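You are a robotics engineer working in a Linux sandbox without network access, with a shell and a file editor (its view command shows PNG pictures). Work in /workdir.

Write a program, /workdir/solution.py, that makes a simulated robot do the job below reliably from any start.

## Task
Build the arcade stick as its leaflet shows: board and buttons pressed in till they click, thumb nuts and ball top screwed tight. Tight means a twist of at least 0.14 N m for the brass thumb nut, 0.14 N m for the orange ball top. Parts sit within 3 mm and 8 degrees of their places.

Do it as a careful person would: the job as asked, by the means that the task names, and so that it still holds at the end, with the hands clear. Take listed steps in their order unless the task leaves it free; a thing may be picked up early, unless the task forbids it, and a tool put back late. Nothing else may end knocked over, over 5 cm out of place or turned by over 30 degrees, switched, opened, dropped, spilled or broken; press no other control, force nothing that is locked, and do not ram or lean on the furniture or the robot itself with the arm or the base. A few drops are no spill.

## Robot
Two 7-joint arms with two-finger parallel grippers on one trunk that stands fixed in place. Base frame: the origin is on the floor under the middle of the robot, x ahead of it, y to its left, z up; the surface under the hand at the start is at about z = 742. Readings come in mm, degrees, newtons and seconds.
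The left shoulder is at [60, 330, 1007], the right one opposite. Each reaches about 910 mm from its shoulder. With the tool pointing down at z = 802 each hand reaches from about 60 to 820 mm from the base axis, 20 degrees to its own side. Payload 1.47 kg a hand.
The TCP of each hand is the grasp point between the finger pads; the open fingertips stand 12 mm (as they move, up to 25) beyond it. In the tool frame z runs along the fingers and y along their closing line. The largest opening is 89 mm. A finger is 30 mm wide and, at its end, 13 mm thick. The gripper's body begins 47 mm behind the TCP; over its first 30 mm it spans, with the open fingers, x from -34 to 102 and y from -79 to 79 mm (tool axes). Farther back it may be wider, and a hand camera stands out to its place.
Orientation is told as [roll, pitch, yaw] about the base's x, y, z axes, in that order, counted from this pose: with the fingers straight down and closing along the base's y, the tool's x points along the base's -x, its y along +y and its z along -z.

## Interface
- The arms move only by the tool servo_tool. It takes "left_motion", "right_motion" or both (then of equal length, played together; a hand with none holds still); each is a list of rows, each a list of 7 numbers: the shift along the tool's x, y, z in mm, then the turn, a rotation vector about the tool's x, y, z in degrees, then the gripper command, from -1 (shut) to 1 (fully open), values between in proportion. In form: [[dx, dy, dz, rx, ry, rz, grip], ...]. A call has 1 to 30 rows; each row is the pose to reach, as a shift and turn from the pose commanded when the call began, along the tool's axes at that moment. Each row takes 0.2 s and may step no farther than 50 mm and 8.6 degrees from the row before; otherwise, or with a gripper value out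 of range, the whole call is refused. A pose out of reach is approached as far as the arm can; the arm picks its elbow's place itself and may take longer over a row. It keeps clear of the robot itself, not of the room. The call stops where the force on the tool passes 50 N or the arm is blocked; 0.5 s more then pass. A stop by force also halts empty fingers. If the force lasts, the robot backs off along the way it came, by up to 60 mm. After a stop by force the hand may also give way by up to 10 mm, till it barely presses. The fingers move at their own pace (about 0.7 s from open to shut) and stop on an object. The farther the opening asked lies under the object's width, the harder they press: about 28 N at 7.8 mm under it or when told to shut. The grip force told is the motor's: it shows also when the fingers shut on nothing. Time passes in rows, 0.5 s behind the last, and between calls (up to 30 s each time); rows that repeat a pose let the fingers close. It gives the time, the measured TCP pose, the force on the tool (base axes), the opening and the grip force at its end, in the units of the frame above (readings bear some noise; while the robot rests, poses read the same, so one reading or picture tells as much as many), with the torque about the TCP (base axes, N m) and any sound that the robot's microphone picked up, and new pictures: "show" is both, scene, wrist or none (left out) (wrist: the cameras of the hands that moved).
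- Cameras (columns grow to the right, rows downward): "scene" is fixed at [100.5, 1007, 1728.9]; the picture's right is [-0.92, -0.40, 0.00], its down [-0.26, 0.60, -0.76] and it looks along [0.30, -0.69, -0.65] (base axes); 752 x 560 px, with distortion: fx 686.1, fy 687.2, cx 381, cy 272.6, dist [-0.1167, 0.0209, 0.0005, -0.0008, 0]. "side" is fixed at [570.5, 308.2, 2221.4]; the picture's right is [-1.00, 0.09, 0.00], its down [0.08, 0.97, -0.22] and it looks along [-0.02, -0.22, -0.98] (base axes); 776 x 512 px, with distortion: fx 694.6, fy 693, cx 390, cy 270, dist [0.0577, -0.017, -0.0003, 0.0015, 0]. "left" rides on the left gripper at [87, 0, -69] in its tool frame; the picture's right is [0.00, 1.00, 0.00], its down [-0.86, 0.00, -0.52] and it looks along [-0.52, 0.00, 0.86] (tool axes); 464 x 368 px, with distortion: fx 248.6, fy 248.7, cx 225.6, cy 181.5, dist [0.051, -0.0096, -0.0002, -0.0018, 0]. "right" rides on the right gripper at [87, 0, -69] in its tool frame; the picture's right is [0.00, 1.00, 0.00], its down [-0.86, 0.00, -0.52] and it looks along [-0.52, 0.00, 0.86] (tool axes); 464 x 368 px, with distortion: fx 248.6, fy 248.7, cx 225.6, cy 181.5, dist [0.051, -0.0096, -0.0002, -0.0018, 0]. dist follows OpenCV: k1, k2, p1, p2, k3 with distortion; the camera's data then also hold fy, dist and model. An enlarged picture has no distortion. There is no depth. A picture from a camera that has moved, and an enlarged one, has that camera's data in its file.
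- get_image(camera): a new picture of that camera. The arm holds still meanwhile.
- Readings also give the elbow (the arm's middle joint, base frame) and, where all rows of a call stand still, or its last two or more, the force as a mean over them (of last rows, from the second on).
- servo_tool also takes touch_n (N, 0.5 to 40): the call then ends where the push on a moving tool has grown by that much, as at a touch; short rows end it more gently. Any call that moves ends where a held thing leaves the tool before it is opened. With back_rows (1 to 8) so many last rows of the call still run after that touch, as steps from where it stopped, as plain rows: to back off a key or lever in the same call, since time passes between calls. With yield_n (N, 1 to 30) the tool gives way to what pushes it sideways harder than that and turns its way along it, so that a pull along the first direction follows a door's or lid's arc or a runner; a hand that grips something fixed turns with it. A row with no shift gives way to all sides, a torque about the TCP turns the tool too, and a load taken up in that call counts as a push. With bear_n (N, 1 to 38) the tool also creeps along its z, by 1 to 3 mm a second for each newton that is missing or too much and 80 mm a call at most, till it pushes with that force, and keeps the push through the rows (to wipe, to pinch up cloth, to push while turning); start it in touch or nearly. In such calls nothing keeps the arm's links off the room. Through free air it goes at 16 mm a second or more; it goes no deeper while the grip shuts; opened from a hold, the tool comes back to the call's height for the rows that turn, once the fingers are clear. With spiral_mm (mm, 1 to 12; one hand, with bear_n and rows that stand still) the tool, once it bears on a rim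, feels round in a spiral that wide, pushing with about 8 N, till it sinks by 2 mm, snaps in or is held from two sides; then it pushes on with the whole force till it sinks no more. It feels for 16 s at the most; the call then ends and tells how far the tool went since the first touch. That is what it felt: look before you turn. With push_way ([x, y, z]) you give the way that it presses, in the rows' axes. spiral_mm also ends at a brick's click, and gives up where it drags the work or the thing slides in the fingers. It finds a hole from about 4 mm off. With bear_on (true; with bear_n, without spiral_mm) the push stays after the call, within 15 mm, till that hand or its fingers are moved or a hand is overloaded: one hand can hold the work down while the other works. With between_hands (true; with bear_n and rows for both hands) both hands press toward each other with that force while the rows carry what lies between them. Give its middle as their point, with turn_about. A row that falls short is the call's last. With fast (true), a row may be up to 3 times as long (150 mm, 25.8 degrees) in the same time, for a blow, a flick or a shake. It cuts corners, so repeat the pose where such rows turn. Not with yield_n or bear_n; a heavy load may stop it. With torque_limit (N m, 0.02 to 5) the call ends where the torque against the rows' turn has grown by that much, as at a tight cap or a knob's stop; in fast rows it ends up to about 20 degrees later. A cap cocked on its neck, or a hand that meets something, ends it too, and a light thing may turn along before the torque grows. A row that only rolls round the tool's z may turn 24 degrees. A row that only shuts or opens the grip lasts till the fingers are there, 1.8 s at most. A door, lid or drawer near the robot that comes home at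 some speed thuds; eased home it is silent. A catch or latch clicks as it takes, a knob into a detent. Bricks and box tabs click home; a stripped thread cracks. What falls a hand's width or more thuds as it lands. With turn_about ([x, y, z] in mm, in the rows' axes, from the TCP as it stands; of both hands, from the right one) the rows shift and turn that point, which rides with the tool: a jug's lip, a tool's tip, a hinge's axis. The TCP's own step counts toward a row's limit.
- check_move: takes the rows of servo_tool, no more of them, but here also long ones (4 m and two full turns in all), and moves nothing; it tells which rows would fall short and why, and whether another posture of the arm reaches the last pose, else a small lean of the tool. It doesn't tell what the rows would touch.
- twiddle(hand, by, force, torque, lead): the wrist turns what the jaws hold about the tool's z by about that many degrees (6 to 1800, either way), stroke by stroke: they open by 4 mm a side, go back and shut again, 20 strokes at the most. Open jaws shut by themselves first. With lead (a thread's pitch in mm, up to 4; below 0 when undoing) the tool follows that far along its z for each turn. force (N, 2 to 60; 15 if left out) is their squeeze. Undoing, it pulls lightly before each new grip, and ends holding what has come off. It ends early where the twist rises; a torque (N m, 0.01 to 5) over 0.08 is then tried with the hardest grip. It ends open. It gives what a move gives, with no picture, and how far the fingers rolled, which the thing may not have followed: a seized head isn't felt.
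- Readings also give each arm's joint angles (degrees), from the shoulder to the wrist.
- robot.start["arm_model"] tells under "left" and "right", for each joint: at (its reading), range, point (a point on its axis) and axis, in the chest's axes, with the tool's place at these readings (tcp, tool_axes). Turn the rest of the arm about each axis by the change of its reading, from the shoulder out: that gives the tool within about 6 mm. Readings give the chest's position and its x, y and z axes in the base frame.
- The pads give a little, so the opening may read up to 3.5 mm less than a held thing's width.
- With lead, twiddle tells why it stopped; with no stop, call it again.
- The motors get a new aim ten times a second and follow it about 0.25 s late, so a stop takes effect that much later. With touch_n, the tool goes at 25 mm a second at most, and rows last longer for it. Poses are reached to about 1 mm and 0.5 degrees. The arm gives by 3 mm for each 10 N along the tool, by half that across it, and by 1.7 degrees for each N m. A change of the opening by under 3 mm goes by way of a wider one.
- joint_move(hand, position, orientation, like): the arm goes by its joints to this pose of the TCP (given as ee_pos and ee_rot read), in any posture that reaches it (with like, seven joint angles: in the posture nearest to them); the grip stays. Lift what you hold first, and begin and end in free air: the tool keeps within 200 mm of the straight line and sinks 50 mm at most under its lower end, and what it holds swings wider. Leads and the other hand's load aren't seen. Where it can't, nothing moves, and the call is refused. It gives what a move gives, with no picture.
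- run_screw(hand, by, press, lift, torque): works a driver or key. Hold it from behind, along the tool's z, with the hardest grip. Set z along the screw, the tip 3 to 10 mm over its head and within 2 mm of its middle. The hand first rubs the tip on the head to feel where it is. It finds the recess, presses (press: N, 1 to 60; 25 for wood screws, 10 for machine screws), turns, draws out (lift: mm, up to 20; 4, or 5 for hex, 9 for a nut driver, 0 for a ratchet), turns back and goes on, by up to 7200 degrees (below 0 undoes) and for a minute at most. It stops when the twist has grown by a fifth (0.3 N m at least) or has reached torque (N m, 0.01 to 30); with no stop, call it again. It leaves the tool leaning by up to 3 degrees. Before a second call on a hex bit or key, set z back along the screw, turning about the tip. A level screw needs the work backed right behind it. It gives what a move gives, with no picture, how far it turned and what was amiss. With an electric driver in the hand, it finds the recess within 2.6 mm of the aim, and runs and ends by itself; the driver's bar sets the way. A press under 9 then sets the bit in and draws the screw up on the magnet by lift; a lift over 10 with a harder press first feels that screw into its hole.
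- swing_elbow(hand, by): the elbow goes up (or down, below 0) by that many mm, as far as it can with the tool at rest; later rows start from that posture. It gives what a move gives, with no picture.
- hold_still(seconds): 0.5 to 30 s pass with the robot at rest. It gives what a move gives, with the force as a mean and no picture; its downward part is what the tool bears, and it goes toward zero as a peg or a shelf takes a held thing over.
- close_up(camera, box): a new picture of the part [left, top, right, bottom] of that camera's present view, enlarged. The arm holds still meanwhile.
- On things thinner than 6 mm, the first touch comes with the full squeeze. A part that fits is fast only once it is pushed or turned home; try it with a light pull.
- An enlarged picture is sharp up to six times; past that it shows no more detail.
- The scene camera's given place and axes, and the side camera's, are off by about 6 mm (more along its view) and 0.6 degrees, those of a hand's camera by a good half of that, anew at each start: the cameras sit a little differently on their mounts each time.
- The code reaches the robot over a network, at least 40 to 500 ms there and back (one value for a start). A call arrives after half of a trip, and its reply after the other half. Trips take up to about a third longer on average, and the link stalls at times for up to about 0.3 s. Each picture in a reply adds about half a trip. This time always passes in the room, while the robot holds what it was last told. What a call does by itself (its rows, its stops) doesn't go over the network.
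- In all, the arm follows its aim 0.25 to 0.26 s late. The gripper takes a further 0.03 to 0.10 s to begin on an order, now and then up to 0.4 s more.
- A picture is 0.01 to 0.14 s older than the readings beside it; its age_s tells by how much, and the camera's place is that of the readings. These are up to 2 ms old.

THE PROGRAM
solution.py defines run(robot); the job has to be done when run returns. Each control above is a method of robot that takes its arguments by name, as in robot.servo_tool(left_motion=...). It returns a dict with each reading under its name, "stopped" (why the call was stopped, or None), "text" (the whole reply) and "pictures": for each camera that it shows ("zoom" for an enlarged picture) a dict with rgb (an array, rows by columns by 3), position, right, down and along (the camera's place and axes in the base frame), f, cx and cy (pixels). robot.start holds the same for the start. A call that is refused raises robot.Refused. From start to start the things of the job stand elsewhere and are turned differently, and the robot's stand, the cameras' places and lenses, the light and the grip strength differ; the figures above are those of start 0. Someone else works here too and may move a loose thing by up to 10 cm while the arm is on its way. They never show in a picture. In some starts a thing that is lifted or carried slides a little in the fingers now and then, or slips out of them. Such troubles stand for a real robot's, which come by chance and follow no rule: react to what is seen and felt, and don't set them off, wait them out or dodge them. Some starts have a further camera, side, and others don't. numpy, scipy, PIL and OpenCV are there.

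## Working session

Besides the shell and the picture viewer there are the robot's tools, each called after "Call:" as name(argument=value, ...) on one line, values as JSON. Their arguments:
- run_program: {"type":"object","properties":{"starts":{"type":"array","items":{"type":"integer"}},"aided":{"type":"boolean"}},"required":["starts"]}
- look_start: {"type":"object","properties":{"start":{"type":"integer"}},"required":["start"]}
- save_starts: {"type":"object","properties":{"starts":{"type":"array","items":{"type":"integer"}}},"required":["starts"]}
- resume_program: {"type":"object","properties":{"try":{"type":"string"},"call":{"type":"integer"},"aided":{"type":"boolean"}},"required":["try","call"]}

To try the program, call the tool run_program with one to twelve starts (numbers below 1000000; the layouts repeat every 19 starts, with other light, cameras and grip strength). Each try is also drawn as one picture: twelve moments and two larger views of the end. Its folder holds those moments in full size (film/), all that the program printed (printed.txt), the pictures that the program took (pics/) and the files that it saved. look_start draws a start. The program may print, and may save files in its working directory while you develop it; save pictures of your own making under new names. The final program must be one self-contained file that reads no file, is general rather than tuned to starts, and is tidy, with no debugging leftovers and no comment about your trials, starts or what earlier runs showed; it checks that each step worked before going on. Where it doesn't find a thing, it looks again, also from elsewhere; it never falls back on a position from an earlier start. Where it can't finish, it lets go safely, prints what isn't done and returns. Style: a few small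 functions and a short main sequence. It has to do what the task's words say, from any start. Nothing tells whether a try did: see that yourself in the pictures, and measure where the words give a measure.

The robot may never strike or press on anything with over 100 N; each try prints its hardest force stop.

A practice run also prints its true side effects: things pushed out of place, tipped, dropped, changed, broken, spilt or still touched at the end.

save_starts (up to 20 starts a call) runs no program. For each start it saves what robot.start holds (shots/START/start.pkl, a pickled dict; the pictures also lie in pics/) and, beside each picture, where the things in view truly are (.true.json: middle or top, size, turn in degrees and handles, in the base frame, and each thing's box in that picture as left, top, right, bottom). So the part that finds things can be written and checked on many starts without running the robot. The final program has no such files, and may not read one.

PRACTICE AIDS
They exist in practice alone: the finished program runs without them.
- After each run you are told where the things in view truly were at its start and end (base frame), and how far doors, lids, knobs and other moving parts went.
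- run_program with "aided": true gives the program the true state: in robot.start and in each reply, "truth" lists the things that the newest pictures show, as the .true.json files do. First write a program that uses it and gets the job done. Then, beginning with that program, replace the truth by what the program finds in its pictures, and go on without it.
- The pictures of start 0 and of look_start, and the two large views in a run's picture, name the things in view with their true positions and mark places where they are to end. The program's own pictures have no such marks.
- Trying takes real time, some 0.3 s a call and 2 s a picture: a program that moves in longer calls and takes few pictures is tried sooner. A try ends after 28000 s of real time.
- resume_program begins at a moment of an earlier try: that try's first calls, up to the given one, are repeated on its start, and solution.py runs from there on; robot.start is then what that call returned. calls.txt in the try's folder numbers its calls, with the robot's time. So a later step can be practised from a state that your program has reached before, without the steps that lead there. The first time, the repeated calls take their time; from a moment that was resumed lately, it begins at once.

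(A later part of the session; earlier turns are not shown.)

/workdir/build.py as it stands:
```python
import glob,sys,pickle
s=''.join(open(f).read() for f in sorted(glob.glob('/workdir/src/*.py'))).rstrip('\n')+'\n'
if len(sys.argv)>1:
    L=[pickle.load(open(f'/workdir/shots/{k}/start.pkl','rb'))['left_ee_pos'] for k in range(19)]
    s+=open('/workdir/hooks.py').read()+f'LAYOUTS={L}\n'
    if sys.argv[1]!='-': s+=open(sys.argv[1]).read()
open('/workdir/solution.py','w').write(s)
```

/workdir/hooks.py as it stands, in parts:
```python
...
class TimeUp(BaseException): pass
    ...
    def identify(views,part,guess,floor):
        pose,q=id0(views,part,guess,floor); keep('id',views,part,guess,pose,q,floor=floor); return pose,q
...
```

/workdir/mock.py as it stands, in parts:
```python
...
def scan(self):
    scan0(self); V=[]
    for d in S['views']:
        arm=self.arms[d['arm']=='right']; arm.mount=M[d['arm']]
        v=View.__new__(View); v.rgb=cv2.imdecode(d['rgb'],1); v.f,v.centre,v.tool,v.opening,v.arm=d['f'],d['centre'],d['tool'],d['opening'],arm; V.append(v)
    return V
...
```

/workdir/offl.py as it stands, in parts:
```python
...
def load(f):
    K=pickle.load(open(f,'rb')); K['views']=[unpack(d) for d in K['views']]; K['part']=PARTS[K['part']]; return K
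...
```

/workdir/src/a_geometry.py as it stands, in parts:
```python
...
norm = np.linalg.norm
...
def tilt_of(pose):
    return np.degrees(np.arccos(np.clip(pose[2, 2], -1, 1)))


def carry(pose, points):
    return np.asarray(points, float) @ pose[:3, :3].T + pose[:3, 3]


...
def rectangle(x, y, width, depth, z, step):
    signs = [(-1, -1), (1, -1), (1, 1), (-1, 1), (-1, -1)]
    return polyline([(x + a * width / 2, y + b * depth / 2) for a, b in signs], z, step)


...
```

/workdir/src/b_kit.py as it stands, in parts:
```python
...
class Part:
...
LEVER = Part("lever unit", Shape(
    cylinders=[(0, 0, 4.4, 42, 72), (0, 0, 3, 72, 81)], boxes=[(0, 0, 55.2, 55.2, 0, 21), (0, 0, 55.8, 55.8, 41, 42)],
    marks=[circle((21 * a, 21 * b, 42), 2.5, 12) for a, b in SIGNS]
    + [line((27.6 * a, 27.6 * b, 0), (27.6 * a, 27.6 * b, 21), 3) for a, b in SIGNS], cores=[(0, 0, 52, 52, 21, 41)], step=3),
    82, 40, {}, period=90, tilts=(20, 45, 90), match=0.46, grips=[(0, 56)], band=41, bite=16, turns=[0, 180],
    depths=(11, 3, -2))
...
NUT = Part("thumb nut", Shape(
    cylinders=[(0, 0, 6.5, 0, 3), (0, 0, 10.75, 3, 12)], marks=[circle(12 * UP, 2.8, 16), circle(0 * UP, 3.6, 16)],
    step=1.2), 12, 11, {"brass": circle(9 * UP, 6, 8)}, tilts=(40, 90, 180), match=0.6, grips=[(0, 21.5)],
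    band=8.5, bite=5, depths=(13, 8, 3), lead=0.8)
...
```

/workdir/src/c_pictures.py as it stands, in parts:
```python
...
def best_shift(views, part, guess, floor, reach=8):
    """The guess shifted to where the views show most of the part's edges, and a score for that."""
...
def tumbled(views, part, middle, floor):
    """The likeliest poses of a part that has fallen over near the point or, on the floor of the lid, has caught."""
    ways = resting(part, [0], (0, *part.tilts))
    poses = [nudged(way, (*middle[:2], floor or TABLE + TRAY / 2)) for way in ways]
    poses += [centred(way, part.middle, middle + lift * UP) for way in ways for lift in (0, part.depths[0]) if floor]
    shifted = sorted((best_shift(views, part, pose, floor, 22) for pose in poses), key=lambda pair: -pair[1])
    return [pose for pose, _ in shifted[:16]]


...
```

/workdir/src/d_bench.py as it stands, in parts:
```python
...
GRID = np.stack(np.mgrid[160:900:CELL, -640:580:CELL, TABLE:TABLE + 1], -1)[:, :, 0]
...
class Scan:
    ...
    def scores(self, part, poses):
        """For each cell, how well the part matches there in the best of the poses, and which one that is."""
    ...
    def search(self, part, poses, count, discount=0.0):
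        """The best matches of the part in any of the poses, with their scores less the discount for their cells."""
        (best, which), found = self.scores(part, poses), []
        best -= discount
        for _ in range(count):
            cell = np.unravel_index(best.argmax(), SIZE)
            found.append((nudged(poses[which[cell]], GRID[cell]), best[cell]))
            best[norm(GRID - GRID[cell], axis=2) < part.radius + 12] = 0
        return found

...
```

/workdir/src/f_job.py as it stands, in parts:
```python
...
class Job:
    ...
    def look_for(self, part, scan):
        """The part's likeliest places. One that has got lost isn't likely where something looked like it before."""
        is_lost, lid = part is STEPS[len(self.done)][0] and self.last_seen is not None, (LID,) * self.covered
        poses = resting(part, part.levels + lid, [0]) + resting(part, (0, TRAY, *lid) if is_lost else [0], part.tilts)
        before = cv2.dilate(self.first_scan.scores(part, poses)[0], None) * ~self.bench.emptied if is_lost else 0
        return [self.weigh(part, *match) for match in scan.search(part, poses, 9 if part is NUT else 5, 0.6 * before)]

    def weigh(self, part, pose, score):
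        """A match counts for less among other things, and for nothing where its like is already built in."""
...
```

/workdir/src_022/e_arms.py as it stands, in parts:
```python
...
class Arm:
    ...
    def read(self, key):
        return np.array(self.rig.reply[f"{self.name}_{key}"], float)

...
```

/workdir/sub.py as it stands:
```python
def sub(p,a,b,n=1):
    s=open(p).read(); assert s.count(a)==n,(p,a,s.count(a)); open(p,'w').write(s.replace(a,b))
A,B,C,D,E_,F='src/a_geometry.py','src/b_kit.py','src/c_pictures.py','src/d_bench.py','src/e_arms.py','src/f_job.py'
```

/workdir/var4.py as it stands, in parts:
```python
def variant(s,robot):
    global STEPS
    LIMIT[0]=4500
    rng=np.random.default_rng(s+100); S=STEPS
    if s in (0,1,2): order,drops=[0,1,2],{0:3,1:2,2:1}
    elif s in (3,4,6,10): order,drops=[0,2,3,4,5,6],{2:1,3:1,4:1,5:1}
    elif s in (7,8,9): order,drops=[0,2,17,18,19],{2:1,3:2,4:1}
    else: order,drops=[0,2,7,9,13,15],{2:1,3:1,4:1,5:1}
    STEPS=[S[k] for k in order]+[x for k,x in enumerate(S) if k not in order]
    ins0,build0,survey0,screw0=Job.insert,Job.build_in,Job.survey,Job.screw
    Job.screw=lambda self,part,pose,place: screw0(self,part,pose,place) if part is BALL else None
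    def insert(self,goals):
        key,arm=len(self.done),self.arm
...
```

View /workdir/v/a.png

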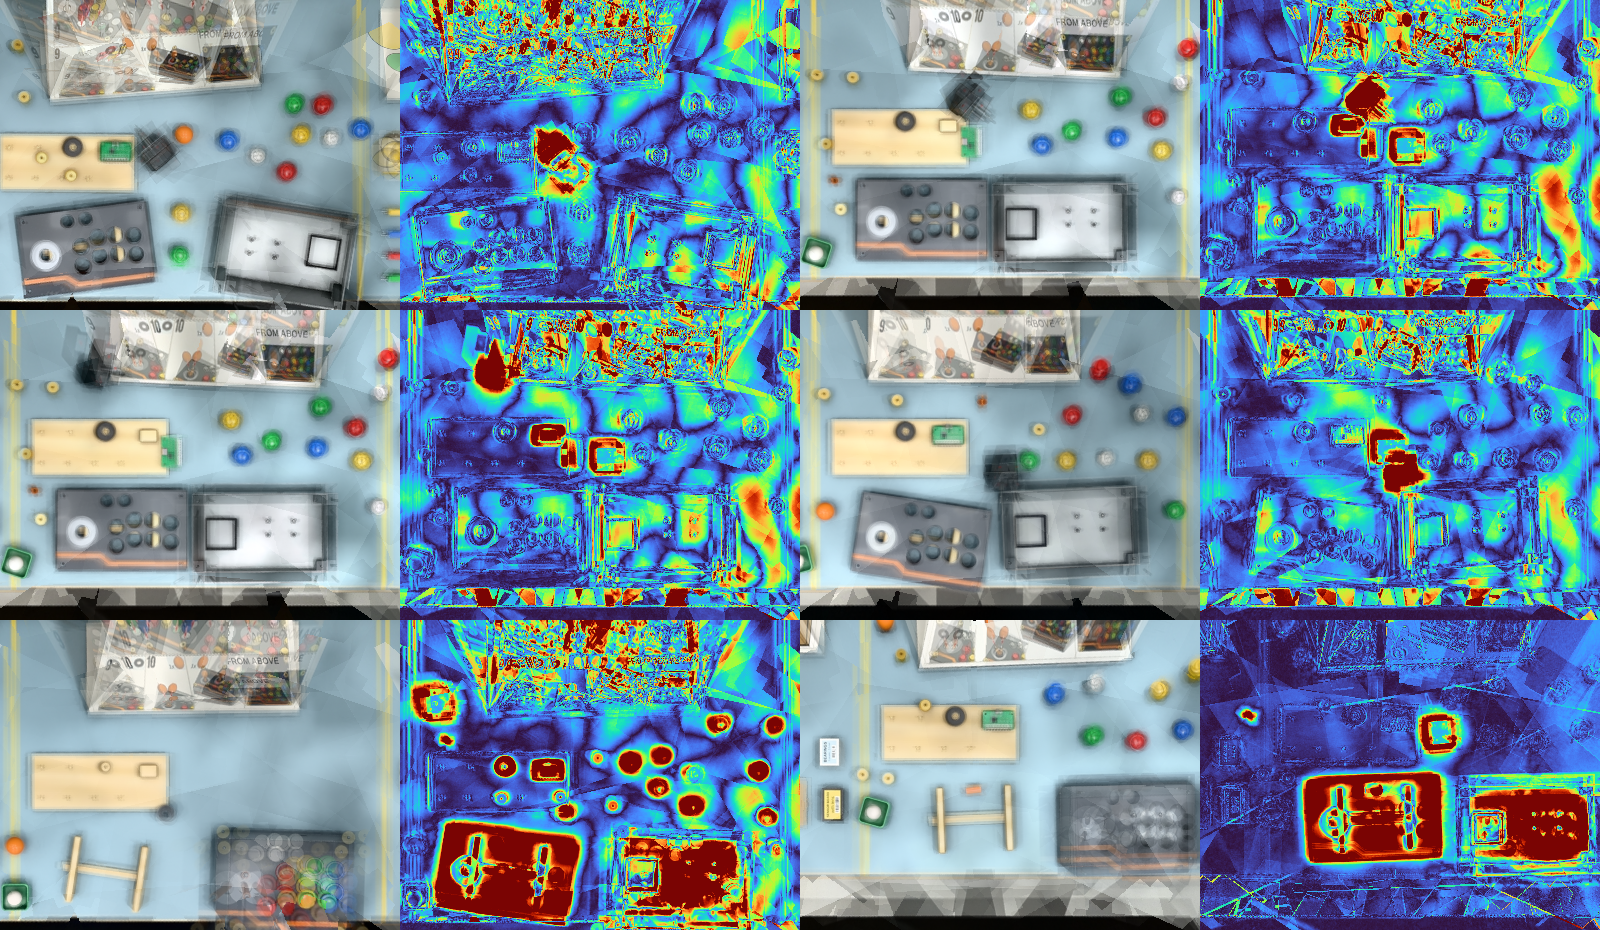

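```bash
cd /workdir && cat > ed7.py <<'E'
exec(open('sub.py').read())
sub(D,"best[norm(GRID - GRID[cell], axis=2) < part.radius + 12] = 0","best[norm(GRID - GRID[cell], axis=2) < min(part.radius + 12, 28)] = 0")
sub(C,"""    shifted = sorted((best_shift(views, part, pose, floor, 22) for pose in poses), key=lambda pair: -pair[1])
    return [pose for pose, _ in shifted[:16]]""","""    shifted = [best_shift(views, part, pose, floor, max(22, 0.8 * part.radius)) for pose in poses]
    return [pose for pose, _ in sorted(shifted, key=lambda pair: -pair[1])[:16]]""")
E
python3 ed7.py; cat > t22.py <<'E'
exec(open('offl.py').read())
from multiprocessing import Pool
def go(f):
    K=load(f); t=time.process_time(); p,q=identify(K['views'],K['part'],K['guess'],K['floor'])
    g=carry(K['guess'],LEVER.middle); m=carry(p,LEVER.middle)
    return f"{f[5:-13]} guess {g.round()} t{tilt_of(K['guess']):.0f} q {K['q']:.2f}->{q:.2f} {m.round()} t{tilt_of(p):.0f} {time.process_time()-t:.0f}s"
fs=[]
for f in sorted(glob.glob('runs/021_start50/k*_id_lever.pkl')+glob.glob('runs/022_start[012]/k*_id_lever.pkl')):
    K=pickle.load(open(f,'rb')); g=carry(K['guess'],LEVER.middle)
    T={'021_start50':[(526,57)],'022_start0':[(627,40),(693,147)],'022_start2':[(479,-46)],'022_start1':[(540,-36)]}[f.split('/')[1]]
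    if min(norm(g[:2]-t) for t in T)<60: fs.append(f)
for r in Pool(2).imap(go,fs): print(r)
E
export OMP_NUM_THREADS=1 OPENBLAS_NUM_THREADS=1; sed -i "s/^for r in Pool(2).imap(go,\[.*\]): print/for r in Pool(2).imap(go,[('021',50,[1],''),('022',0,[1,4],''),('022',2,[4],''),('022',1,[1],'')]): print/" t17.py; time python3 t17.py; time python3 t22.py
```

```text
50/k008 lever unit 38s [([510, 48, 791], 0, 0.47), ([502, 20, 770], 90, 0.38), ([492, 70, 770], 90, 0.37), ([532, 26, 783], 0, 0.36)]
0/k008 lever unit 37s [([512, -104, 791], 0, 0.38), ([602, 8, 778], 90, 0.36), ([556, -10, 791], 0, 0.35), ([476, -54, 791], 0, 0.34)]
0/k028 lever unit 18s [([606, 78, 770], 90, 0.39), ([512, -104, 791], 0, 0.37), ([692, 188, 770], 90, 0.35), ([724, 182, 770], 90, 0.34)]
2/k021 lever unit 39s [([502, -50, 791], 0, 0.44), ([552, 24, 770], 90, 0.38), ([518, -74, 783], 0, 0.37), ([492, -22, 783], 0, 0.35)]
1/k008 lever unit 38s [([520, -46, 770], 90, 0.49), ([442, -78, 791], 0, 0.37), ([514, -18, 770], 90, 0.37), ([558, -34, 770], 90, 0.35)]
022_start0/k022 guess [602.   6. 778.] t90 q 0.62->0.59 [602.   8. 776.] t90 8s
022_start1/k005 guess [484. -36. 783.] t0 q 0.75->0.73 [483. -37. 783.] t0 1s
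022_start1/k009 guess [483. -37. 783.] t0 q 0.11->0.14 [457. -58. 797.] t21 8s
022_start1/k011 guess [558. -34. 770.] t90 q 0.59->0.62 [560. -36. 770.] t90 0s
022_start1/k014 guess [540. -41. 792.] t39 q 0.26->0.68 [532. -72. 783.] t0 8s
022_start1/k016 guess [540. -41. 792.] t39 q 0.15->0.76 [532. -73. 783.] t0 9s
022_start1/k017 guess [532. -72. 783.] t0 q 0.66->0.66 [532. -73. 783.] t0 1s
022_start1/k021 guess [532. -73. 783.] t0 q 0.27->0.68 [540. -58. 783.] t0 9s
022_start1/k022 guess [540. -58. 783.] t0 q 0.69->0.69 [541. -59. 783.] t0 1s
022_start1/k026 guess [540. -59. 783.] t0 q 0.18->0.76 [521. -29. 783.] t0 8s
022_start1/k027 guess [522. -30. 783.] t0 q 0.73->0.72 [521. -29. 783.] t0 1s
real	1m42.971s
user	2m41.144s
sys	0m26.241s

real	0m28.708s
user	0m55.409s
sys	0m0.164s
```

```bash
cd /workdir && cat > ed8.py <<'E'
exec(open('sub.py').read())
sub(B,"""BOARD = Part("board\"""","""FALLEN_LEVER = replace(LEVER, spots={"black": rectangle(0, 0, 48, 48, 10, 12)})
BOARD = Part("board\"""")
sub(F,"""        before = cv2.dilate(self.first_scan.scores(part, poses)[0], None) * ~self.bench.emptied if is_lost else 0
        return [self.weigh(part, *match) for match in scan.search(part, poses, 9 if part is NUT else 5, 0.6 * before)]
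""","""        sought, before = FALLEN_LEVER if is_lost and part is LEVER else part, 0.0
        if is_lost:
            before = cv2.dilate(self.first_scan.scores(sought, poses)[0], None)
            before[self.bench.emptied] = np.median(before)
        found = scan.search(sought, poses, 9 if part is NUT else 5, 0.6 * before)
        return [self.weigh(part, *match) for match in found]
""")
E
python3 ed8.py; export OMP_NUM_THREADS=1 OPENBLAS_NUM_THREADS=1; sed -i "s/^for r in Pool(2).imap(go,\[.*\]): print/for r in Pool(2).imap(go,[('021',50,[1],''),('022',0,[1,4],''),('022',2,[1,4],''),('022',1,[1],'')]): print/" t17.py; time python3 t17.py; python3 build.py - && python3 mock.py 0; grep -c Traceback /tmp/m/log.txt; tail -3 /tmp/m/log.txt
```

```text
50/k008 lever unit 39s [([510, 48, 791], 0, 0.32), ([500, 92, 770], 90, 0.24), ([534, 66, 770], 90, 0.23), ([528, 96, 770], 90, 0.19)]
0/k008 lever unit 39s [([606, 6, 778], 90, 0.42), ([644, 52, 778], 90, 0.33), ([624, 28, 791], 0, 0.31), ([584, 38, 770], 90, 0.24)]
0/k028 lever unit 21s [([694, 146, 770], 90, 0.33), ([692, 174, 791], 0, 0.27), ([704, 208, 770], 90, 0.26), ([672, 194, 770], 90, 0.2)]
2/k008 lever unit 41s [([542, -20, 783], 0, 0.39), ([410, -306, 770], 90, 0.18), ([556, -578, 770], 90, 0.16), ([422, -364, 770], 90, 0.16)]
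2/k021 lever unit 24s [([502, -50, 791], 0, 0.35), ([472, -50, 791], 45, 0.31), ([520, -72, 770], 90, 0.27), ([530, -44, 778], 90, 0.23)]
1/k008 lever unit 45s [([558, -34, 770], 90, 0.36), ([518, -42, 770], 90, 0.32), ([558, -6, 770], 90, 0.19), ([530, -72, 770], 90, 0.17)]
The arcade stick is built.
0
DONE ball top case [375.93, -162.05, 742.0] yaw -89.3 tilt 0.0
    t1223 [104] r park<withdraw<run [350.0, -520.0, 1007.1] [0.0, -0.0, -103.2] F[-0.5, -0.6, 0.2] o88.8 j[0, 0, 0, 0, 0, 0, -110] 
END t1223 [104] cpu 113
real	1m54.364s
user	3m24.225s
sys	0m20.674s
```

```bash
cd /workdir && sed -e 's/LIMIT\[0\]=4500/LIMIT[0]=3400/; s/default_rng(s+100)/default_rng(s+200)/; s/{0:3,1:2,2:1}/{0:2,1:1,2:1}/' var4.py > var5.py && python3 build.py var5.py && python3 mock.py 3 | tail -3; grep -c Traceback /tmp/m/log.txt; cp -r src src_023
```

```text
Stopped, since the test is over. Not done: board, red button, red button, yellow button, yellow button, green button, green button, blue button, blue button, white button, white button, sleeve, dust washer, ball top.
0
```

Call:
run_program(starts=[0,1,2,3,4,6,10,7,8,9,11])

```text
start 0: the program ran to its end; ended at 1836 s after 711 calls; force stops 0; side effects: none; picture: runs/023_start0/film.png
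truly, at the start (base frame, mm): arcade stick case middle [375.0, -163.0, 775.0], turned -90.0 degrees; lever unit middle [523.0, -57.0, 783.0], turned -90.0 degrees; top panel middle [380.0, 115.0, 763.0], turned -90.0 degrees; orange shaft sleeve middle [458.0, 290.0, 757.0], turned 15.0 degrees; black dust washer middle [575.0, 148.0, 763.0], turned 90.0 degrees; green encoder board middle [567.0, 62.0, 766.0], turned -90.0 degrees; brass thumb nut middle [665.0, 253.0, 748.0], turned 161.0 degrees; brass thumb nut middle [531.0, 306.0, 750.0], turned 68.0 degrees; brass thumb nut middle [400.0, 278.0, 748.0], turned -171.0 degrees; brass thumb nut middle [671.0, 324.0, 748.0], turned -62.0 degrees; red arcade button middle [718.0, -419.0, 759.0], turned 163.0 degrees; red arcade button middle [583.0, -352.0, 759.0], turned -109.0 degrees; yellow arcade button middle [598.0, -104.0, 759.0], turned 165.0 degrees; yellow arcade button middle [517.0, -363.0, 759.0], turned 47.0 degrees; green arcade button middle [555.0, -185.0, 759.0], turned 87.0 degrees; green arcade button middle [624.0, -281.0, 759.0], turned -156.0 degrees
truly, at the end (base frame, mm): arcade stick case middle [375.0, -163.0, 775.0], turned -90.0 degrees; lever unit middle [371.0, -83.0, 790.0], turned 90.0 degrees; top panel middle [380.0, 115.0, 763.0], turned -90.0 degrees; orange shaft sleeve middle [458.0, 290.0, 757.0], turned 15.0 degrees; black dust washer middle [575.0, 149.0, 763.0], turned 90.0 degrees; green encoder board middle [540.0, 63.0, 769.0], turned -68.0 degrees; brass thumb nut middle [665.0, 253.0, 748.0], turned 161.0 degrees; brass thumb nut middle [531.0, 306.0, 750.0], turned 67.0 degrees; brass thumb nut middle [400.0, 278.0, 748.0], turned -171.0 degrees; brass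 thumb nut middle [671.0, 324.0, 748.0], turned -62.0 degrees; red arcade button middle [718.0, -419.0, 759.0], turned 163.0 degrees; red arcade button middle [583.0, -352.0, 759.0], turned -109.0 degrees; yellow arcade button middle [598.0, -104.0, 759.0], turned 165.0 degrees; yellow arcade button middle [517.0, -363.0, 759.0], turned 47.0 degrees; green arcade button middle [555.0, -185.0, 759.0], turned 87.0 degrees; green arcade button middle [624.0, -281.0, 759.0], turned -156.0 degrees
Looking again: the lever unit has slipped out.
Looking again: the lever unit has moved.
Looking again: the lever unit has slipped out.
Looking again: no board is in sight.
Looking again: no board is in sight.
Looking again: no board is in sight.
Looking again: no board is in sight.
Looking again: no board is in sight.
time up at step 1

start 1: the program ran to its end; ended at 1781 s after 708 calls; force stops 0; side effects: none; picture: runs/023_start1/film.png
truly, at the start (base frame, mm): arcade stick case middle [342.0, -184.0, 775.0], turned -94.0 degrees; lever unit middle [483.0, -36.0, 783.0], turned -85.0 degrees; top panel middle [305.0, 109.0, 763.0], turned -85.0 degrees; orange shaft sleeve middle [422.0, 10.0, 757.0], turned -39.0 degrees; black dust washer middle [525.0, 148.0, 763.0], turned 90.0 degrees; green encoder board middle [517.0, 62.0, 766.0], turned -90.0 degrees; brass thumb nut middle [350.0, 315.0, 748.0], turned 138.0 degrees; brass thumb nut middle [560.0, 327.0, 748.0], turned -42.0 degrees; brass thumb nut middle [599.0, 243.0, 748.0], turned -108.0 degrees; brass thumb nut middle [511.0, -109.0, 748.0], turned 28.0 degrees; red arcade button middle [538.0, -197.0, 759.0], turned -152.0 degrees; red arcade button middle [545.0, -264.0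, 759.0], turned 100.0 degrees; yellow arcade button middle [464.0, -111.0, 759.0], turned 90.0 degrees; yellow arcade button middle [450.0, -439.0, 759.0], turned 61.0 degrees; green arcade button middle [389.0, -380.0, 759.0], turned -67.0 degrees; green arcade button middle [585.0, -54.0, 759.0], turned -59.0 degrees
truly, at the end (base frame, mm): arcade stick case middle [342.0, -184.0, 775.0], turned -94.0 degrees; lever unit middle [552.0, -82.0, 767.0], turned -165.0 degrees; top panel middle [304.0, 56.0, 788.0], turned -80.0 degrees; orange shaft sleeve middle [422.0, 10.0, 757.0], turned -39.0 degrees; black dust washer middle [525.0, 148.0, 763.0], turned 90.0 degrees; green encoder board middle [347.0, -224.0, 760.0], turned -94.0 degrees; brass thumb nut middle [350.0, 315.0, 748.0], turned 138.0 degrees; brass thumb nut middle [560.0, 327.0, 748.0], turned -42.0 degrees; brass thumb nut middle [599.0, 243.0, 748.0], turned -108.0 degrees; brass thumb nut middle [513.0, -110.0, 748.0], turned 28.0 degrees; red arcade button middle [538.0, -197.0, 759.0], turned -152.0 degrees; red arcade button middle [545.0, -264.0, 759.0], turned 100.0 degrees; yellow arcade button middle [450.0, -142.0, 758.0], turned 170.0 degrees; yellow arcade button middle [450.0, -439.0, 759.0], turned 61.0 degrees; green arcade button middle [389.0, -380.0, 759.0], turned -67.0 degrees; green arcade button middle [585.0, -53.0, 759.0], turned -58.0 degrees
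Looking again: the lever unit has slipped out.
Looking again: no lever unit is in sight.
Looking again: no lever unit is in sight.
Looking again: no lever unit is in sight.
Looking again: no lever unit is in sight.
skipped 0 lever unit KeyError('enough')
Looking again: the board has slipped out.
Looking again: the top panel has slipped out.
Looking again: no top panel is in sight.
time up at step 2

start 2: the program ran to its end; ended at 1684 s after 724 calls; force stops 0; side effects: arc board is still touched; picture: runs/023_start2/film.png
truly, at the start (base frame, mm): arcade stick case middle [384.0, -181.0, 775.0], turned -88.0 degrees; lever unit middle [539.0, -21.0, 783.0], turned -90.0 degrees; top panel middle [358.0, 116.0, 763.0], turned -99.0 degrees; orange shaft sleeve middle [635.0, -6.0, 757.0], turned 22.0 degrees; black dust washer middle [575.0, 148.0, 763.0], turned 90.0 degrees; green encoder board middle [567.0, 62.0, 766.0], turned -90.0 degrees; brass thumb nut middle [563.0, 409.0, 748.0], turned -149.0 degrees; brass thumb nut middle [639.0, 164.0, 748.0], turned 18.0 degrees; brass thumb nut middle [652.0, 311.0, 748.0], turned -88.0 degrees; brass thumb nut middle [581.0, -119.0, 748.0], turned 37.0 degrees; red arcade button middle [607.0, -185.0, 759.0], turned 79.0 degrees; red arcade button middle [694.0, -240.0, 759.0], turned 152.0 degrees; yellow arcade button middle [517.0, -174.0, 759.0], turned 143.0 degrees; yellow arcade button middle [517.0, -336.0, 759.0], turned -93.0 degrees; green arcade button middle [418.0, -390.0, 759.0], turned 169.0 degrees; green arcade button middle [517.0, -98.0, 759.0], turned -160.0 degrees
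truly, at the end (base frame, mm): arcade stick case middle [384.0, -181.0, 775.0], turned -88.0 degrees; lever unit middle [376.0, -101.0, 790.0], turned -88.0 degrees; top panel middle [358.0, 116.0, 763.0], turned -99.0 degrees; orange shaft sleeve middle [635.0, -6.0, 757.0], turned 22.0 degrees; black dust washer middle [575.0, 148.0, 763.0], turned 90.0 degrees; green encoder board middle [397.0, -219.0, 758.0], turned 86.0 degrees; brass thumb nut middle [563.0, 409.0, 748.0], turned -149.0 degrees; brass thumb nut middle [639.0, 164.0, 748.0], turned 18.0 degrees; brass thumb nut middle [652.0, 311.0, 748.0], turned -88.0 degrees; brass thumb nut middle [581.0, -119.0, 748.0], turned 37.0 degrees; red arcade button middle [607.0, -185.0, 759.0], turned 79.0 degrees; red arcade button middle [694.0, -240.0, 759.0], turned 152.0 degrees; yellow arcade button middle [517.0, -174.0, 759.0], turned 143.0 degrees; yellow arcade button middle [517.0, -336.0, 759.0], turned -93.0 degrees; green arcade button middle [418.0, -390.0, 759.0], turned 169.0 degrees; green arcade button middle [515.0, -100.0, 759.0], turned -162.0 degrees
Looking again: the lever unit has slipped out.
Looking again: the lever unit has slipped out.
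Looking again: the lever unit isn't held as it should be.
Looking again: the right hand didn't get there: stopped in row 1 (right hand): the force on the tool changed by as much as was asked; the commanded pose now lies on the row's line, as far along as the tool got.
Looking again: the right hand didn't get there: stopped in row 2 (right hand): the force on the tool changed by as much as was asked; the commanded pose now lies on the row's line, as far along as the tool got.
Looking again: the board has slipped out.
Looking again: no board is in sight.
Looking again: no board is in sight.
Looking again: the board isn't held as it should be.
time up at step 1

start 3: the program ran to its end; ended at 1692 s after 869 calls; force stops 0; side effects: arc nut0 is still touched; picture: runs/023_start3/film.png
truly, at the start (base frame, mm): arcade stick case middle [376.0, -121.0, 775.0], turned -91.0 degrees; lever unit middle [546.0, -116.0, 783.0], turned 4.0 degrees; top panel middle [348.0, 173.0, 763.0], turned -98.0 degrees; orange shaft sleeve middle [494.0, 177.0, 765.0], turned -83.0 degrees; black dust washer middle [575.0, 248.0, 763.0], turned 90.0 degrees; green encoder board middle [567.0, 162.0, 766.0], turned -90.0 degrees; brass thumb nut middle [586.0, 384.0, 756.0], turned 150.0 degrees; brass thumb nut middle [620.0, 338.0, 748.0], turned 112.0 degrees; brass thumb nut middle [435.0, 364.0, 748.0], turned -167.0 degrees; brass thumb nut middle [631.0, 204.0, 748.0], turned -57.0 degrees; red arcade button middle [500.0, 75.0, 759.0], turned -69.0 degrees; red arcade button middle [625.0, -112.0, 759.0], turned 78.0 degrees; yellow arcade button middle [587.0, -16.0, 759.0], turned -35.0 degrees; yellow arcade button middle [442.0, -309.0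, 759.0], turned -6.0 degrees; green arcade button middle [630.0, -197.0, 759.0], turned -99.0 degrees; green arcade button middle [679.0, -311.0, 759.0], turned 113.0 degrees
truly, at the end (base frame, mm): arcade stick case middle [376.0, -121.0, 775.0], turned -91.0 degrees; lever unit middle [374.0, -40.0, 790.0], turned 89.0 degrees; top panel middle [376.0, -121.0, 793.0], turned -91.0 degrees; orange shaft sleeve middle [494.0, 178.0, 765.0], turned -83.0 degrees; black dust washer middle [575.0, 249.0, 763.0], turned 90.0 degrees; green encoder board middle [567.0, 163.0, 766.0], turned -90.0 degrees; brass thumb nut middle [308.0, -241.0, 854.0], turned 88.0 degrees; brass thumb nut middle [442.0, -240.0, 806.0], turned 93.0 degrees; brass thumb nut middle [447.0, -4.0, 806.0], turned 119.0 degrees; brass thumb nut middle [311.0, -2.0, 806.0], turned 60.0 degrees; red arcade button middle [500.0, 75.0, 759.0], turned -69.0 degrees; red arcade button middle [625.0, -112.0, 759.0], turned 78.0 degrees; yellow arcade button middle [587.0, -16.0, 759.0], turned -35.0 degrees; yellow arcade button middle [442.0, -309.0, 759.0], turned -6.0 degrees; green arcade button middle [630.0, -197.0, 759.0], turned -99.0 degrees; green arcade button middle [679.0, -311.0, 759.0], turned 113.0 degrees
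Looking again: the thumb nut has slipped out.
Looking again: no thumb nut is in sight.
Looking again: the thumb nut has slipped out.
Looking again: no thumb nut is in sight.
Looking again: the thumb nut has slipped out.
Looking again: no thumb nut is in sight.
Looking again: the thumb nut has slipped out.
time up at step 5

start 4: the program ran to its end; ended at 1660 s after 731 calls; force stops 0; side effects: arc nut3 is still touched; picture: runs/023_start4/film.png
truly, at the start (base frame, mm): arcade stick case middle [465.0, -231.0, 775.0], turned -94.0 degrees; lever unit middle [635.0, -82.0, 783.0], turned -112.0 degrees; top panel middle [449.0, 94.0, 763.0], turned -90.0 degrees; orange shaft sleeve middle [518.0, 253.0, 757.0], turned 149.0 degrees; black dust washer middle [675.0, 98.0, 763.0], turned 90.0 degrees; green encoder board middle [667.0, 12.0, 766.0], turned -90.0 degrees; brass thumb nut middle [766.0, 226.0, 748.0], turned 154.0 degrees; brass thumb nut middle [744.0, 136.0, 748.0], turned -30.0 degrees; brass thumb nut middle [612.0, 294.0, 748.0], turned -157.0 degrees; brass thumb nut middle [622.0, 163.0, 756.0], turned -92.0 degrees; red arcade button middle [741.0, 31.0, 759.0], turned -81.0 degrees; red arcade button middle [826.0, -306.0, 759.0], turned 44.0 degrees; yellow arcade button middle [640.0, -267.0, 759.0], turned 49.0 degrees; yellow arcade button middle [517.0, -421.0, 759.0], turned -78.0 degrees; green arcade button middle [730.0, -401.0, 759.0], turned 11.0 degrees; green arcade button middle [656.0, -337.0, 759.0], turned 40.0 degrees
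truly, at the end (base frame, mm): arcade stick case middle [465.0, -231.0, 775.0], turned -94.0 degrees; lever unit middle [466.0, -151.0, 790.0], turned -94.0 degrees; top panel middle [465.0, -231.0, 793.0], turned -93.0 degrees; orange shaft sleeve middle [518.0, 253.0, 757.0], turned 149.0 degrees; black dust washer middle [674.0, 99.0, 763.0], turned 90.0 degrees; green encoder board middle [667.0, 13.0, 766.0], turned -90.0 degrees; brass thumb nut middle [766.0, 226.0, 748.0], turned 154.0 degrees; brass thumb nut middle [744.0, 136.0, 748.0], turned -30.0 degrees; brass thumb nut middle [509.0, -89.0, 748.0], turned 92.0 degrees; brass thumb nut middle [619.0, 167.0, 787.0], turned -101.0 degrees; red arcade button middle [741.0, 31.0, 759.0], turned -81.0 degrees; red arcade button middle [826.0, -306.0, 759.0], turned 44.0 degrees; yellow arcade button middle [640.0, -267.0, 759.0], turned 49.0 degrees; yellow arcade button middle [517.0, -421.0, 759.0], turned -78.0 degrees; green arcade button middle [730.0, -401.0, 759.0], turned 11.0 degrees; green arcade button middle [656.0, -337.0, 759.0], turned 40.0 degrees
Looking again: the lever unit doesn't go in.
Looking again: the thumb nut isn't where it was expected.
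Looking again: the thumb nut has slipped out.
Looking again: the left hand didn't get there: stopped in row 20 (left hand): the held thing left the tool; the commanded pose is now the measured one.
Looking again: no thumb nut is in sight.
skipped 2 thumb nut KeyError('enough')
Looking again: no thumb nut is in sight.
Looking again: the thumb nut has slipped out.
time up at step 3

start 6: the program ran to its end; ended at 1778 s after 868 calls; force stops 0; side effects: arc nut1 is still touched; picture: runs/023_start6/film.png
truly, at the start (base frame, mm): arcade stick case middle [424.0, -134.0, 775.0], turned -93.0 degrees; lever unit middle [664.0, -39.0, 783.0], turned -85.0 degrees; top panel middle [419.0, 203.0, 763.0], turned -85.0 degrees; orange shaft sleeve middle [621.0, 244.0, 765.0], turned 177.0 degrees; black dust washer middle [625.0, 198.0, 763.0], turned 90.0 degrees; green encoder board middle [617.0, 112.0, 766.0], turned -90.0 degrees; brass thumb nut middle [614.0, 282.0, 756.0], turned 17.0 degrees; brass thumb nut middle [702.0, 197.0, 748.0], turned -22.0 degrees; brass thumb nut middle [726.0, 292.0, 748.0], turned 174.0 degrees; brass thumb nut middle [636.0, 381.0, 748.0], turned -127.0 degrees; red arcade button middle [655.0, -119.0, 759.0], turned -171.0 degrees; red arcade button middle [707.0, -191.0, 759.0], turned -101.0 degrees; yellow arcade button middle [571.0, -33.0, 759.0], turned -179.0 degrees; yellow arcade button middle [569.0, -223.0, 759.0], turned 36.0 degrees; green arcade button middle [730.0, -295.0, 759.0], turned 117.0 degrees; green arcade button middle [556.0, -294.0, 759.0], turned -103.0 degrees
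truly, at the end (base frame, mm): arcade stick case middle [424.0, -133.0, 775.0], turned -93.0 degrees; lever unit middle [424.0, -53.0, 790.0], turned -3.0 degrees; top panel middle [424.0, -134.0, 793.0], turned -92.0 degrees; orange shaft sleeve middle [614.0, 246.0, 765.0], turned 179.0 degrees; black dust washer middle [619.0, 200.0, 763.0], turned 92.0 degrees; green encoder board middle [614.0, 113.0, 766.0], turned -88.0 degrees; brass thumb nut middle [361.0, -13.0, 806.0], turned -40.0 degrees; brass thumb nut middle [481.0, 81.0, 748.0], turned -35.0 degrees; brass thumb nut middle [726.0, 292.0, 748.0], turned 174.0 degrees; brass thumb nut middle [497.0, -19.0, 806.0], turned -92.0 degrees; red arcade button middle [655.0, -119.0, 759.0], turned -171.0 degrees; red arcade button middle [707.0, -191.0, 759.0], turned -101.0 degrees; yellow arcade button middle [571.0, -33.0, 759.0], turned -179.0 degrees; yellow arcade button middle [569.0, -223.0, 759.0], turned 36.0 degrees; green arcade button middle [730.0, -295.0, 759.0], turned 117.0 degrees; green arcade button middle [556.0, -294.0, 759.0], turned -103.0 degrees
Looking again: the right hand didn't get there: stopped in row 7 (right hand): the held thing left the tool; the commanded pose is now the measured one.
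Looking again: the lever unit has moved.
Looking again: the left hand didn't get there: stopped in row 9 (left hand): the held thing left the tool; the commanded pose is now the measured one.
Looking again: the thumb nut has slipped out.
Looking again: no thumb nut is in sight.
Looking again: the thumb nut has slipped out.
Looking again: no thumb nut is in sight.
time up at step 4

start 10: the program ran to its end; ended at 1723 s after 867 calls; force stops 0; side effects: none; picture: runs/023_start10/film.png
truly, at the start (base frame, mm): arcade stick case middle [323.0, -187.0, 775.0], turned -92.0 degrees; lever unit middle [459.0, -81.0, 783.0], turned 177.0 degrees; top panel middle [309.0, 119.0, 763.0], turned -92.0 degrees; orange shaft sleeve middle [426.0, 57.0, 757.0], turned -7.0 degrees; black dust washer middle [552.0, 120.0, 763.0], turned 89.0 degrees; green encoder board middle [543.0, 35.0, 766.0], turned -91.0 degrees; brass thumb nut middle [523.0, 346.0, 748.0], turned 129.0 degrees; brass thumb nut middle [481.0, 275.0, 752.0], turned 147.0 degrees; brass thumb nut middle [546.0, 157.0, 756.0], turned 127.0 degrees; brass thumb nut middle [370.0, 340.0, 748.0], turned 156.0 degrees; red arcade button middle [511.0, -164.0, 759.0], turned -100.0 degrees; red arcade button middle [457.0, -175.0, 759.0], turned 176.0 degrees; yellow arcade button middle [280.0, -373.0, 759.0], turned -137.0 degrees; yellow arcade button middle [358.0, -409.0, 759.0], turned 6.0 degrees; green arcade button middle [492.0, -259.0, 759.0], turned -57.0 degrees; green arcade button middle [544.0, -101.0, 759.0], turned 73.0 degrees
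truly, at the end (base frame, mm): arcade stick case middle [323.0, -187.0, 775.0], turned -92.0 degrees; lever unit middle [321.0, -107.0, 790.0], turned -92.0 degrees; top panel middle [323.0, -187.0, 793.0], turned -92.0 degrees; orange shaft sleeve middle [426.0, 57.0, 757.0], turned -7.0 degrees; black dust washer middle [553.0, 120.0, 763.0], turned 89.0 degrees; green encoder board middle [543.0, 35.0, 766.0], turned -91.0 degrees; brass thumb nut middle [395.0, -71.0, 806.0], turned -77.0 degrees; brass thumb nut middle [481.0, 275.0, 752.0], turned 146.0 degrees; brass thumb nut middle [387.0, -307.0, 806.0], turned 104.0 degrees; brass thumb nut middle [259.0, -67.0, 806.0], turned 163.0 degrees; red arcade button middle [511.0, -164.0, 759.0], turned -100.0 degrees; red arcade button middle [457.0, -175.0, 759.0], turned 176.0 degrees; yellow arcade button middle [280.0, -373.0, 759.0], turned -137.0 degrees; yellow arcade button middle [358.0, -409.0, 759.0], turned 6.0 degrees; green arcade button middle [492.0, -259.0, 759.0], turned -57.0 degrees; green arcade button middle [544.0, -101.0, 759.0], turned 73.0 degrees
Looking again: the thumb nut has slipped out.
Looking again: no thumb nut is in sight.
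Looking again: the thumb nut has slipped out.
Looking again: no thumb nut is in sight.
Looking again: the thumb nut has moved.
Looking again: the thumb nut has slipped out.
Looking again: no thumb nut is in sight.
time up at step 5

start 7: the program ran to its end; ended at 1817 s after 855 calls; force stops 0; side effects: none; picture: runs/023_start7/film.png
truly, at the start (base frame, mm): arcade stick case middle [375.0, -125.0, 775.0], turned -87.0 degrees; lever unit middle [518.0, 22.0, 783.0], turned 104.0 degrees; top panel middle [385.0, 194.0, 763.0], turned -90.0 degrees; orange shaft sleeve middle [714.0, 293.0, 757.0], turned -4.0 degrees; black dust washer middle [575.0, 198.0, 763.0], turned 90.0 degrees; green encoder board middle [567.0, 112.0, 766.0], turned -90.0 degrees; brass thumb nut middle [444.0, 373.0, 748.0], turned -71.0 degrees; brass thumb nut middle [614.0, 375.0, 748.0], turned 98.0 degrees; brass thumb nut middle [650.0, 288.0, 748.0], turned 36.0 degrees; brass thumb nut middle [559.0, -48.0, 748.0], turned 118.0 degrees; red arcade button middle [573.0, -249.0, 759.0], turned 99.0 degrees; red arcade button middle [628.0, -34.0, 759.0], turned -147.0 degrees; yellow arcade button middle [635.0, -165.0, 759.0], turned -24.0 degrees; yellow arcade button middle [585.0, -363.0, 759.0], turned 119.0 degrees; green arcade button middle [492.0, -298.0, 759.0], turned -47.0 degrees; green arcade button middle [579.0, -112.0, 759.0], turned 172.0 degrees
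truly, at the end (base frame, mm): arcade stick case middle [375.0, -125.0, 775.0], turned -87.0 degrees; lever unit middle [367.0, -45.0, 790.0], turned -177.0 degrees; top panel middle [375.0, -126.0, 793.0], turned -87.0 degrees; orange shaft sleeve middle [367.0, -45.0, 806.0], turned 23.0 degrees; black dust washer middle [587.0, 255.0, 751.0], turned 141.0 degrees; green encoder board middle [591.0, 193.0, 766.0], turned -36.0 degrees; brass thumb nut middle [444.0, 373.0, 748.0], turned -71.0 degrees; brass thumb nut middle [616.0, 375.0, 748.0], turned 94.0 degrees; brass thumb nut middle [650.0, 288.0, 748.0], turned 36.0 degrees; brass thumb nut middle [559.0, -48.0, 748.0], turned 118.0 degrees; red arcade button middle [573.0, -249.0, 759.0], turned 99.0 degrees; red arcade button middle [628.0, -34.0, 759.0], turned -147.0 degrees; yellow arcade button middle [635.0, -165.0, 759.0], turned -24.0 degrees; yellow arcade button middle [585.0, -363.0, 759.0], turned 119.0 degrees; green arcade button middle [492.0, -298.0, 759.0], turned -47.0 degrees; green arcade button middle [579.0, -112.0, 759.0], turned 172.0 degrees
Looking again: the sleeve has slipped out.
Looking again: the sleeve has moved.
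Looking again: the dust washer has slipped out.
Looking again: the dust washer isn't where it was expected.
Looking again: the dust washer isn't where it was expected.
Looking again: the dust washer isn't where it was expected.
time up at step 3

start 8: the program ran to its end; ended at 1967 s after 849 calls; force stops 0; side effects: none; picture: runs/023_start8/film.png
truly, at the start (base frame, mm): arcade stick case middle [407.0, -296.0, 775.0], turned -89.0 degrees; lever unit middle [592.0, -121.0, 783.0], turned -86.0 degrees; top panel middle [421.0, 9.0, 763.0], turned -88.0 degrees; orange shaft sleeve middle [629.0, 260.0, 757.0], turned 127.0 degrees; black dust washer middle [625.0, 48.0, 763.0], turned 90.0 degrees; green encoder board middle [617.0, -38.0, 766.0], turned -90.0 degrees; brass thumb nut middle [648.0, 108.0, 756.0], turned 30.0 degrees; brass thumb nut middle [502.0, 184.0, 748.0], turned 71.0 degrees; brass thumb nut middle [755.0, 157.0, 748.0], turned 46.0 degrees; brass thumb nut middle [510.0, 235.0, 748.0], turned 66.0 degrees; red arcade button middle [576.0, -314.0, 759.0], turned 136.0 degrees; red arcade button middle [402.0, -508.0, 759.0], turned 81.0 degrees; yellow arcade button middle [676.0, -362.0, 759.0], turned 92.0 degrees; yellow arcade button middle [715.0, -433.0, 759.0], turned 144.0 degrees; green arcade button middle [563.0, -497.0, 759.0], turned 165.0 degrees; green arcade button middle [586.0, -225.0, 759.0], turned -153.0 degrees
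truly, at the end (base frame, mm): arcade stick case middle [407.0, -296.0, 775.0], turned -89.0 degrees; lever unit middle [401.0, -216.0, 790.0], turned 1.0 degrees; top panel middle [407.0, -295.0, 793.0], turned -88.0 degrees; orange shaft sleeve middle [494.0, -19.0, 748.0], turned -154.0 degrees; black dust washer middle [611.0, 65.0, 751.0], turned 47.0 degrees; green encoder board middle [638.0, -8.0, 766.0], turned -83.0 degrees; brass thumb nut middle [664.0, 131.0, 756.0], turned 32.0 degrees; brass thumb nut middle [502.0, 184.0, 748.0], turned 71.0 degrees; brass thumb nut middle [755.0, 157.0, 748.0], turned 46.0 degrees; brass thumb nut middle [510.0, 235.0, 748.0], turned 66.0 degrees; red arcade button middle [576.0, -314.0, 759.0], turned 136.0 degrees; red arcade button middle [402.0, -508.0, 759.0], turned 81.0 degrees; yellow arcade button middle [676.0, -362.0, 759.0], turned 92.0 degrees; yellow arcade button middle [715.0, -433.0, 759.0], turned 144.0 degrees; green arcade button middle [563.0, -497.0, 759.0], turned 165.0 degrees; green arcade button middle [586.0, -225.0, 759.0], turned -153.0 degrees
Looking again: the lever unit has moved.
Looking again: the sleeve has slipped out.
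Looking again: the sleeve doesn't go into its place.
Looking again: the sleeve isn't where it was expected.
Looking again: the right hand didn't get there: stopped in row 4 (right hand): the arm was blocked (forearm on something outside); the commanded pose is now the measured one.
Looking again: the right hand didn't get there: stopped in row 14 (right hand): the arm was blocked (forearm on something outside); the commanded pose is now the measured one.
skipped 2 sleeve KeyError('enough')
Looking again: the dust washer has slipped out.
time up at step 3

start 9: the program ran to its end; ended at 1555 s after 699 calls; force stops 0; side effects: none; picture: runs/023_start9/film.png
truly, at the start (base frame, mm): arcade stick case middle [422.0, -324.0, 775.0], turned -86.0 degrees; lever unit middle [697.0, -446.0, 783.0], turned -92.0 degrees; top panel middle [404.0, -36.0, 763.0], turned -86.0 degrees; orange shaft sleeve middle [736.0, 132.0, 757.0], turned 59.0 degrees; black dust washer middle [622.0, 51.0, 763.0], turned 91.0 degrees; green encoder board middle [615.0, -35.0, 766.0], turned -89.0 degrees; brass thumb nut middle [558.0, 143.0, 756.0], turned 46.0 degrees; brass thumb nut middle [796.0, 218.0, 748.0], turned -20.0 degrees; brass thumb nut middle [700.0, 12.0, 748.0], turned -30.0 degrees; brass thumb nut middle [729.0, 233.0, 748.0], turned -28.0 degrees; red arcade button middle [586.0, -267.0, 759.0], turned 5.0 degrees; red arcade button middle [640.0, -535.0, 759.0], turned 3.0 degrees; yellow arcade button middle [557.0, -201.0, 759.0], turned -84.0 degrees; yellow arcade button middle [617.0, -417.0, 759.0], turned 18.0 degrees; green arcade button middle [589.0, -334.0, 759.0], turned 28.0 degrees; green arcade button middle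 [698.0, -299.0, 759.0], turned 164.0 degrees
truly, at the end (base frame, mm): arcade stick case middle [422.0, -324.0, 775.0], turned -86.0 degrees; lever unit middle [412.0, -245.0, 790.0], turned 5.0 degrees; top panel middle [422.0, -324.0, 793.0], turned -86.0 degrees; orange shaft sleeve middle [412.0, -245.0, 806.0], turned -94.0 degrees; black dust washer middle [412.0, -245.0, 796.0], turned 134.0 degrees; green encoder board middle [615.0, -35.0, 766.0], turned -89.0 degrees; brass thumb nut middle [558.0, 143.0, 756.0], turned 46.0 degrees; brass thumb nut middle [796.0, 218.0, 748.0], turned -20.0 degrees; brass thumb nut middle [700.0, 12.0, 748.0], turned -30.0 degrees; brass thumb nut middle [729.0, 233.0, 748.0], turned -28.0 degrees; red arcade button middle [586.0, -267.0, 759.0], turned 5.0 degrees; red arcade button middle [640.0, -535.0, 759.0], turned 3.0 degrees; yellow arcade button middle [557.0, -201.0, 759.0], turned -84.0 degrees; yellow arcade button middle [617.0, -417.0, 759.0], turned 18.0 degrees; green arcade button middle [589.0, -334.0, 759.0], turned 28.0 degrees; green arcade button middle [698.0, -299.0, 759.0], turned 164.0 degrees
Looking again: the sleeve has slipped out.
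Looking again: the dust washer has slipped out.
Looking again: the dust washer has slipped out.
Looking again: the ball top has slipped out.
Stopped, since the test is over. Not done: board, thumb nut, thumb nut, thumb nut, thumb nut, red button, red button, yellow button, yellow button, green button, green button, blue button, blue button, white button, white button.

start 11: the program ran to its end; ended at 1777 s after 797 calls; force stops 0; side effects: none; picture: runs/023_start11/film.png
truly, at the start (base frame, mm): arcade stick case middle [320.0, -284.0, 775.0], turned -93.0 degrees; lever unit middle [467.0, -126.0, 783.0], turned -7.0 degrees; top panel middle [299.0, 7.0, 763.0], turned -95.0 degrees; orange shaft sleeve middle [564.0, -134.0, 757.0], turned 118.0 degrees; black dust washer middle [525.0, 48.0, 763.0], turned 90.0 degrees; green encoder board middle [517.0, -38.0, 766.0], turned -90.0 degrees; brass thumb nut middle [592.0, 202.0, 748.0], turned 7.0 degrees; brass thumb nut middle [452.0, 206.0, 753.0], turned -2.0 degrees; brass thumb nut middle [591.0, 274.0, 748.0], turned 175.0 degrees; brass thumb nut middle [520.0, 238.0, 748.0], turned -50.0 degrees; red arcade button middle [531.0, -252.0, 759.0], turned 78.0 degrees; red arcade button middle [474.0, -315.0, 759.0], turned -130.0 degrees; yellow arcade button middle [545.0, -188.0, 759.0], turned 21.0 degrees; yellow arcade button middle [538.0, -511.0, 759.0], turned 85.0 degrees; green arcade button middle [374.0, -497.0, 759.0], turned -151.0 degrees; green arcade button middle [633.0, -448.0, 759.0], turned 111.0 degrees
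truly, at the end (base frame, mm): arcade stick case middle [319.0, -283.0, 775.0], turned -92.0 degrees; lever unit middle [317.0, -204.0, 790.0], turned -2.0 degrees; top panel middle [319.0, -283.0, 793.0], turned -92.0 degrees; orange shaft sleeve middle [564.0, -134.0, 757.0], turned 118.0 degrees; black dust washer middle [525.0, 48.0, 763.0], turned 90.0 degrees; green encoder board middle [517.0, -38.0, 766.0], turned -90.0 degrees; brass thumb nut middle [592.0, 202.0, 748.0], turned 7.0 degrees; brass thumb nut middle [452.0, 206.0, 753.0], turned -2.0 degrees; brass thumb nut middle [591.0, 274.0, 748.0], turned 175.0 degrees; brass thumb nut middle [520.0, 238.0, 748.0], turned -50.0 degrees; red arcade button middle [531.0, -252.0, 759.0], turned 78.0 degrees; red arcade button middle [325.0, -273.0, 787.0], turned -12.0 degrees; yellow arcade button middle [337.0, -310.0, 787.0], turned 113.0 degrees; yellow arcade button middle [538.0, -511.0, 759.0], turned 85.0 degrees; green arcade button middle [374.0, -497.0, 759.0], turned -151.0 degrees; green arcade button middle [633.0, -448.0, 759.0], turned 111.0 degrees
Looking again: the red button has slipped out.
Looking again: the red button isn't where it was expected.
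Looking again: the yellow button has slipped out.
Looking again: the blue button has slipped out.
Looking again: the white button has slipped out.
time up at step 5
```

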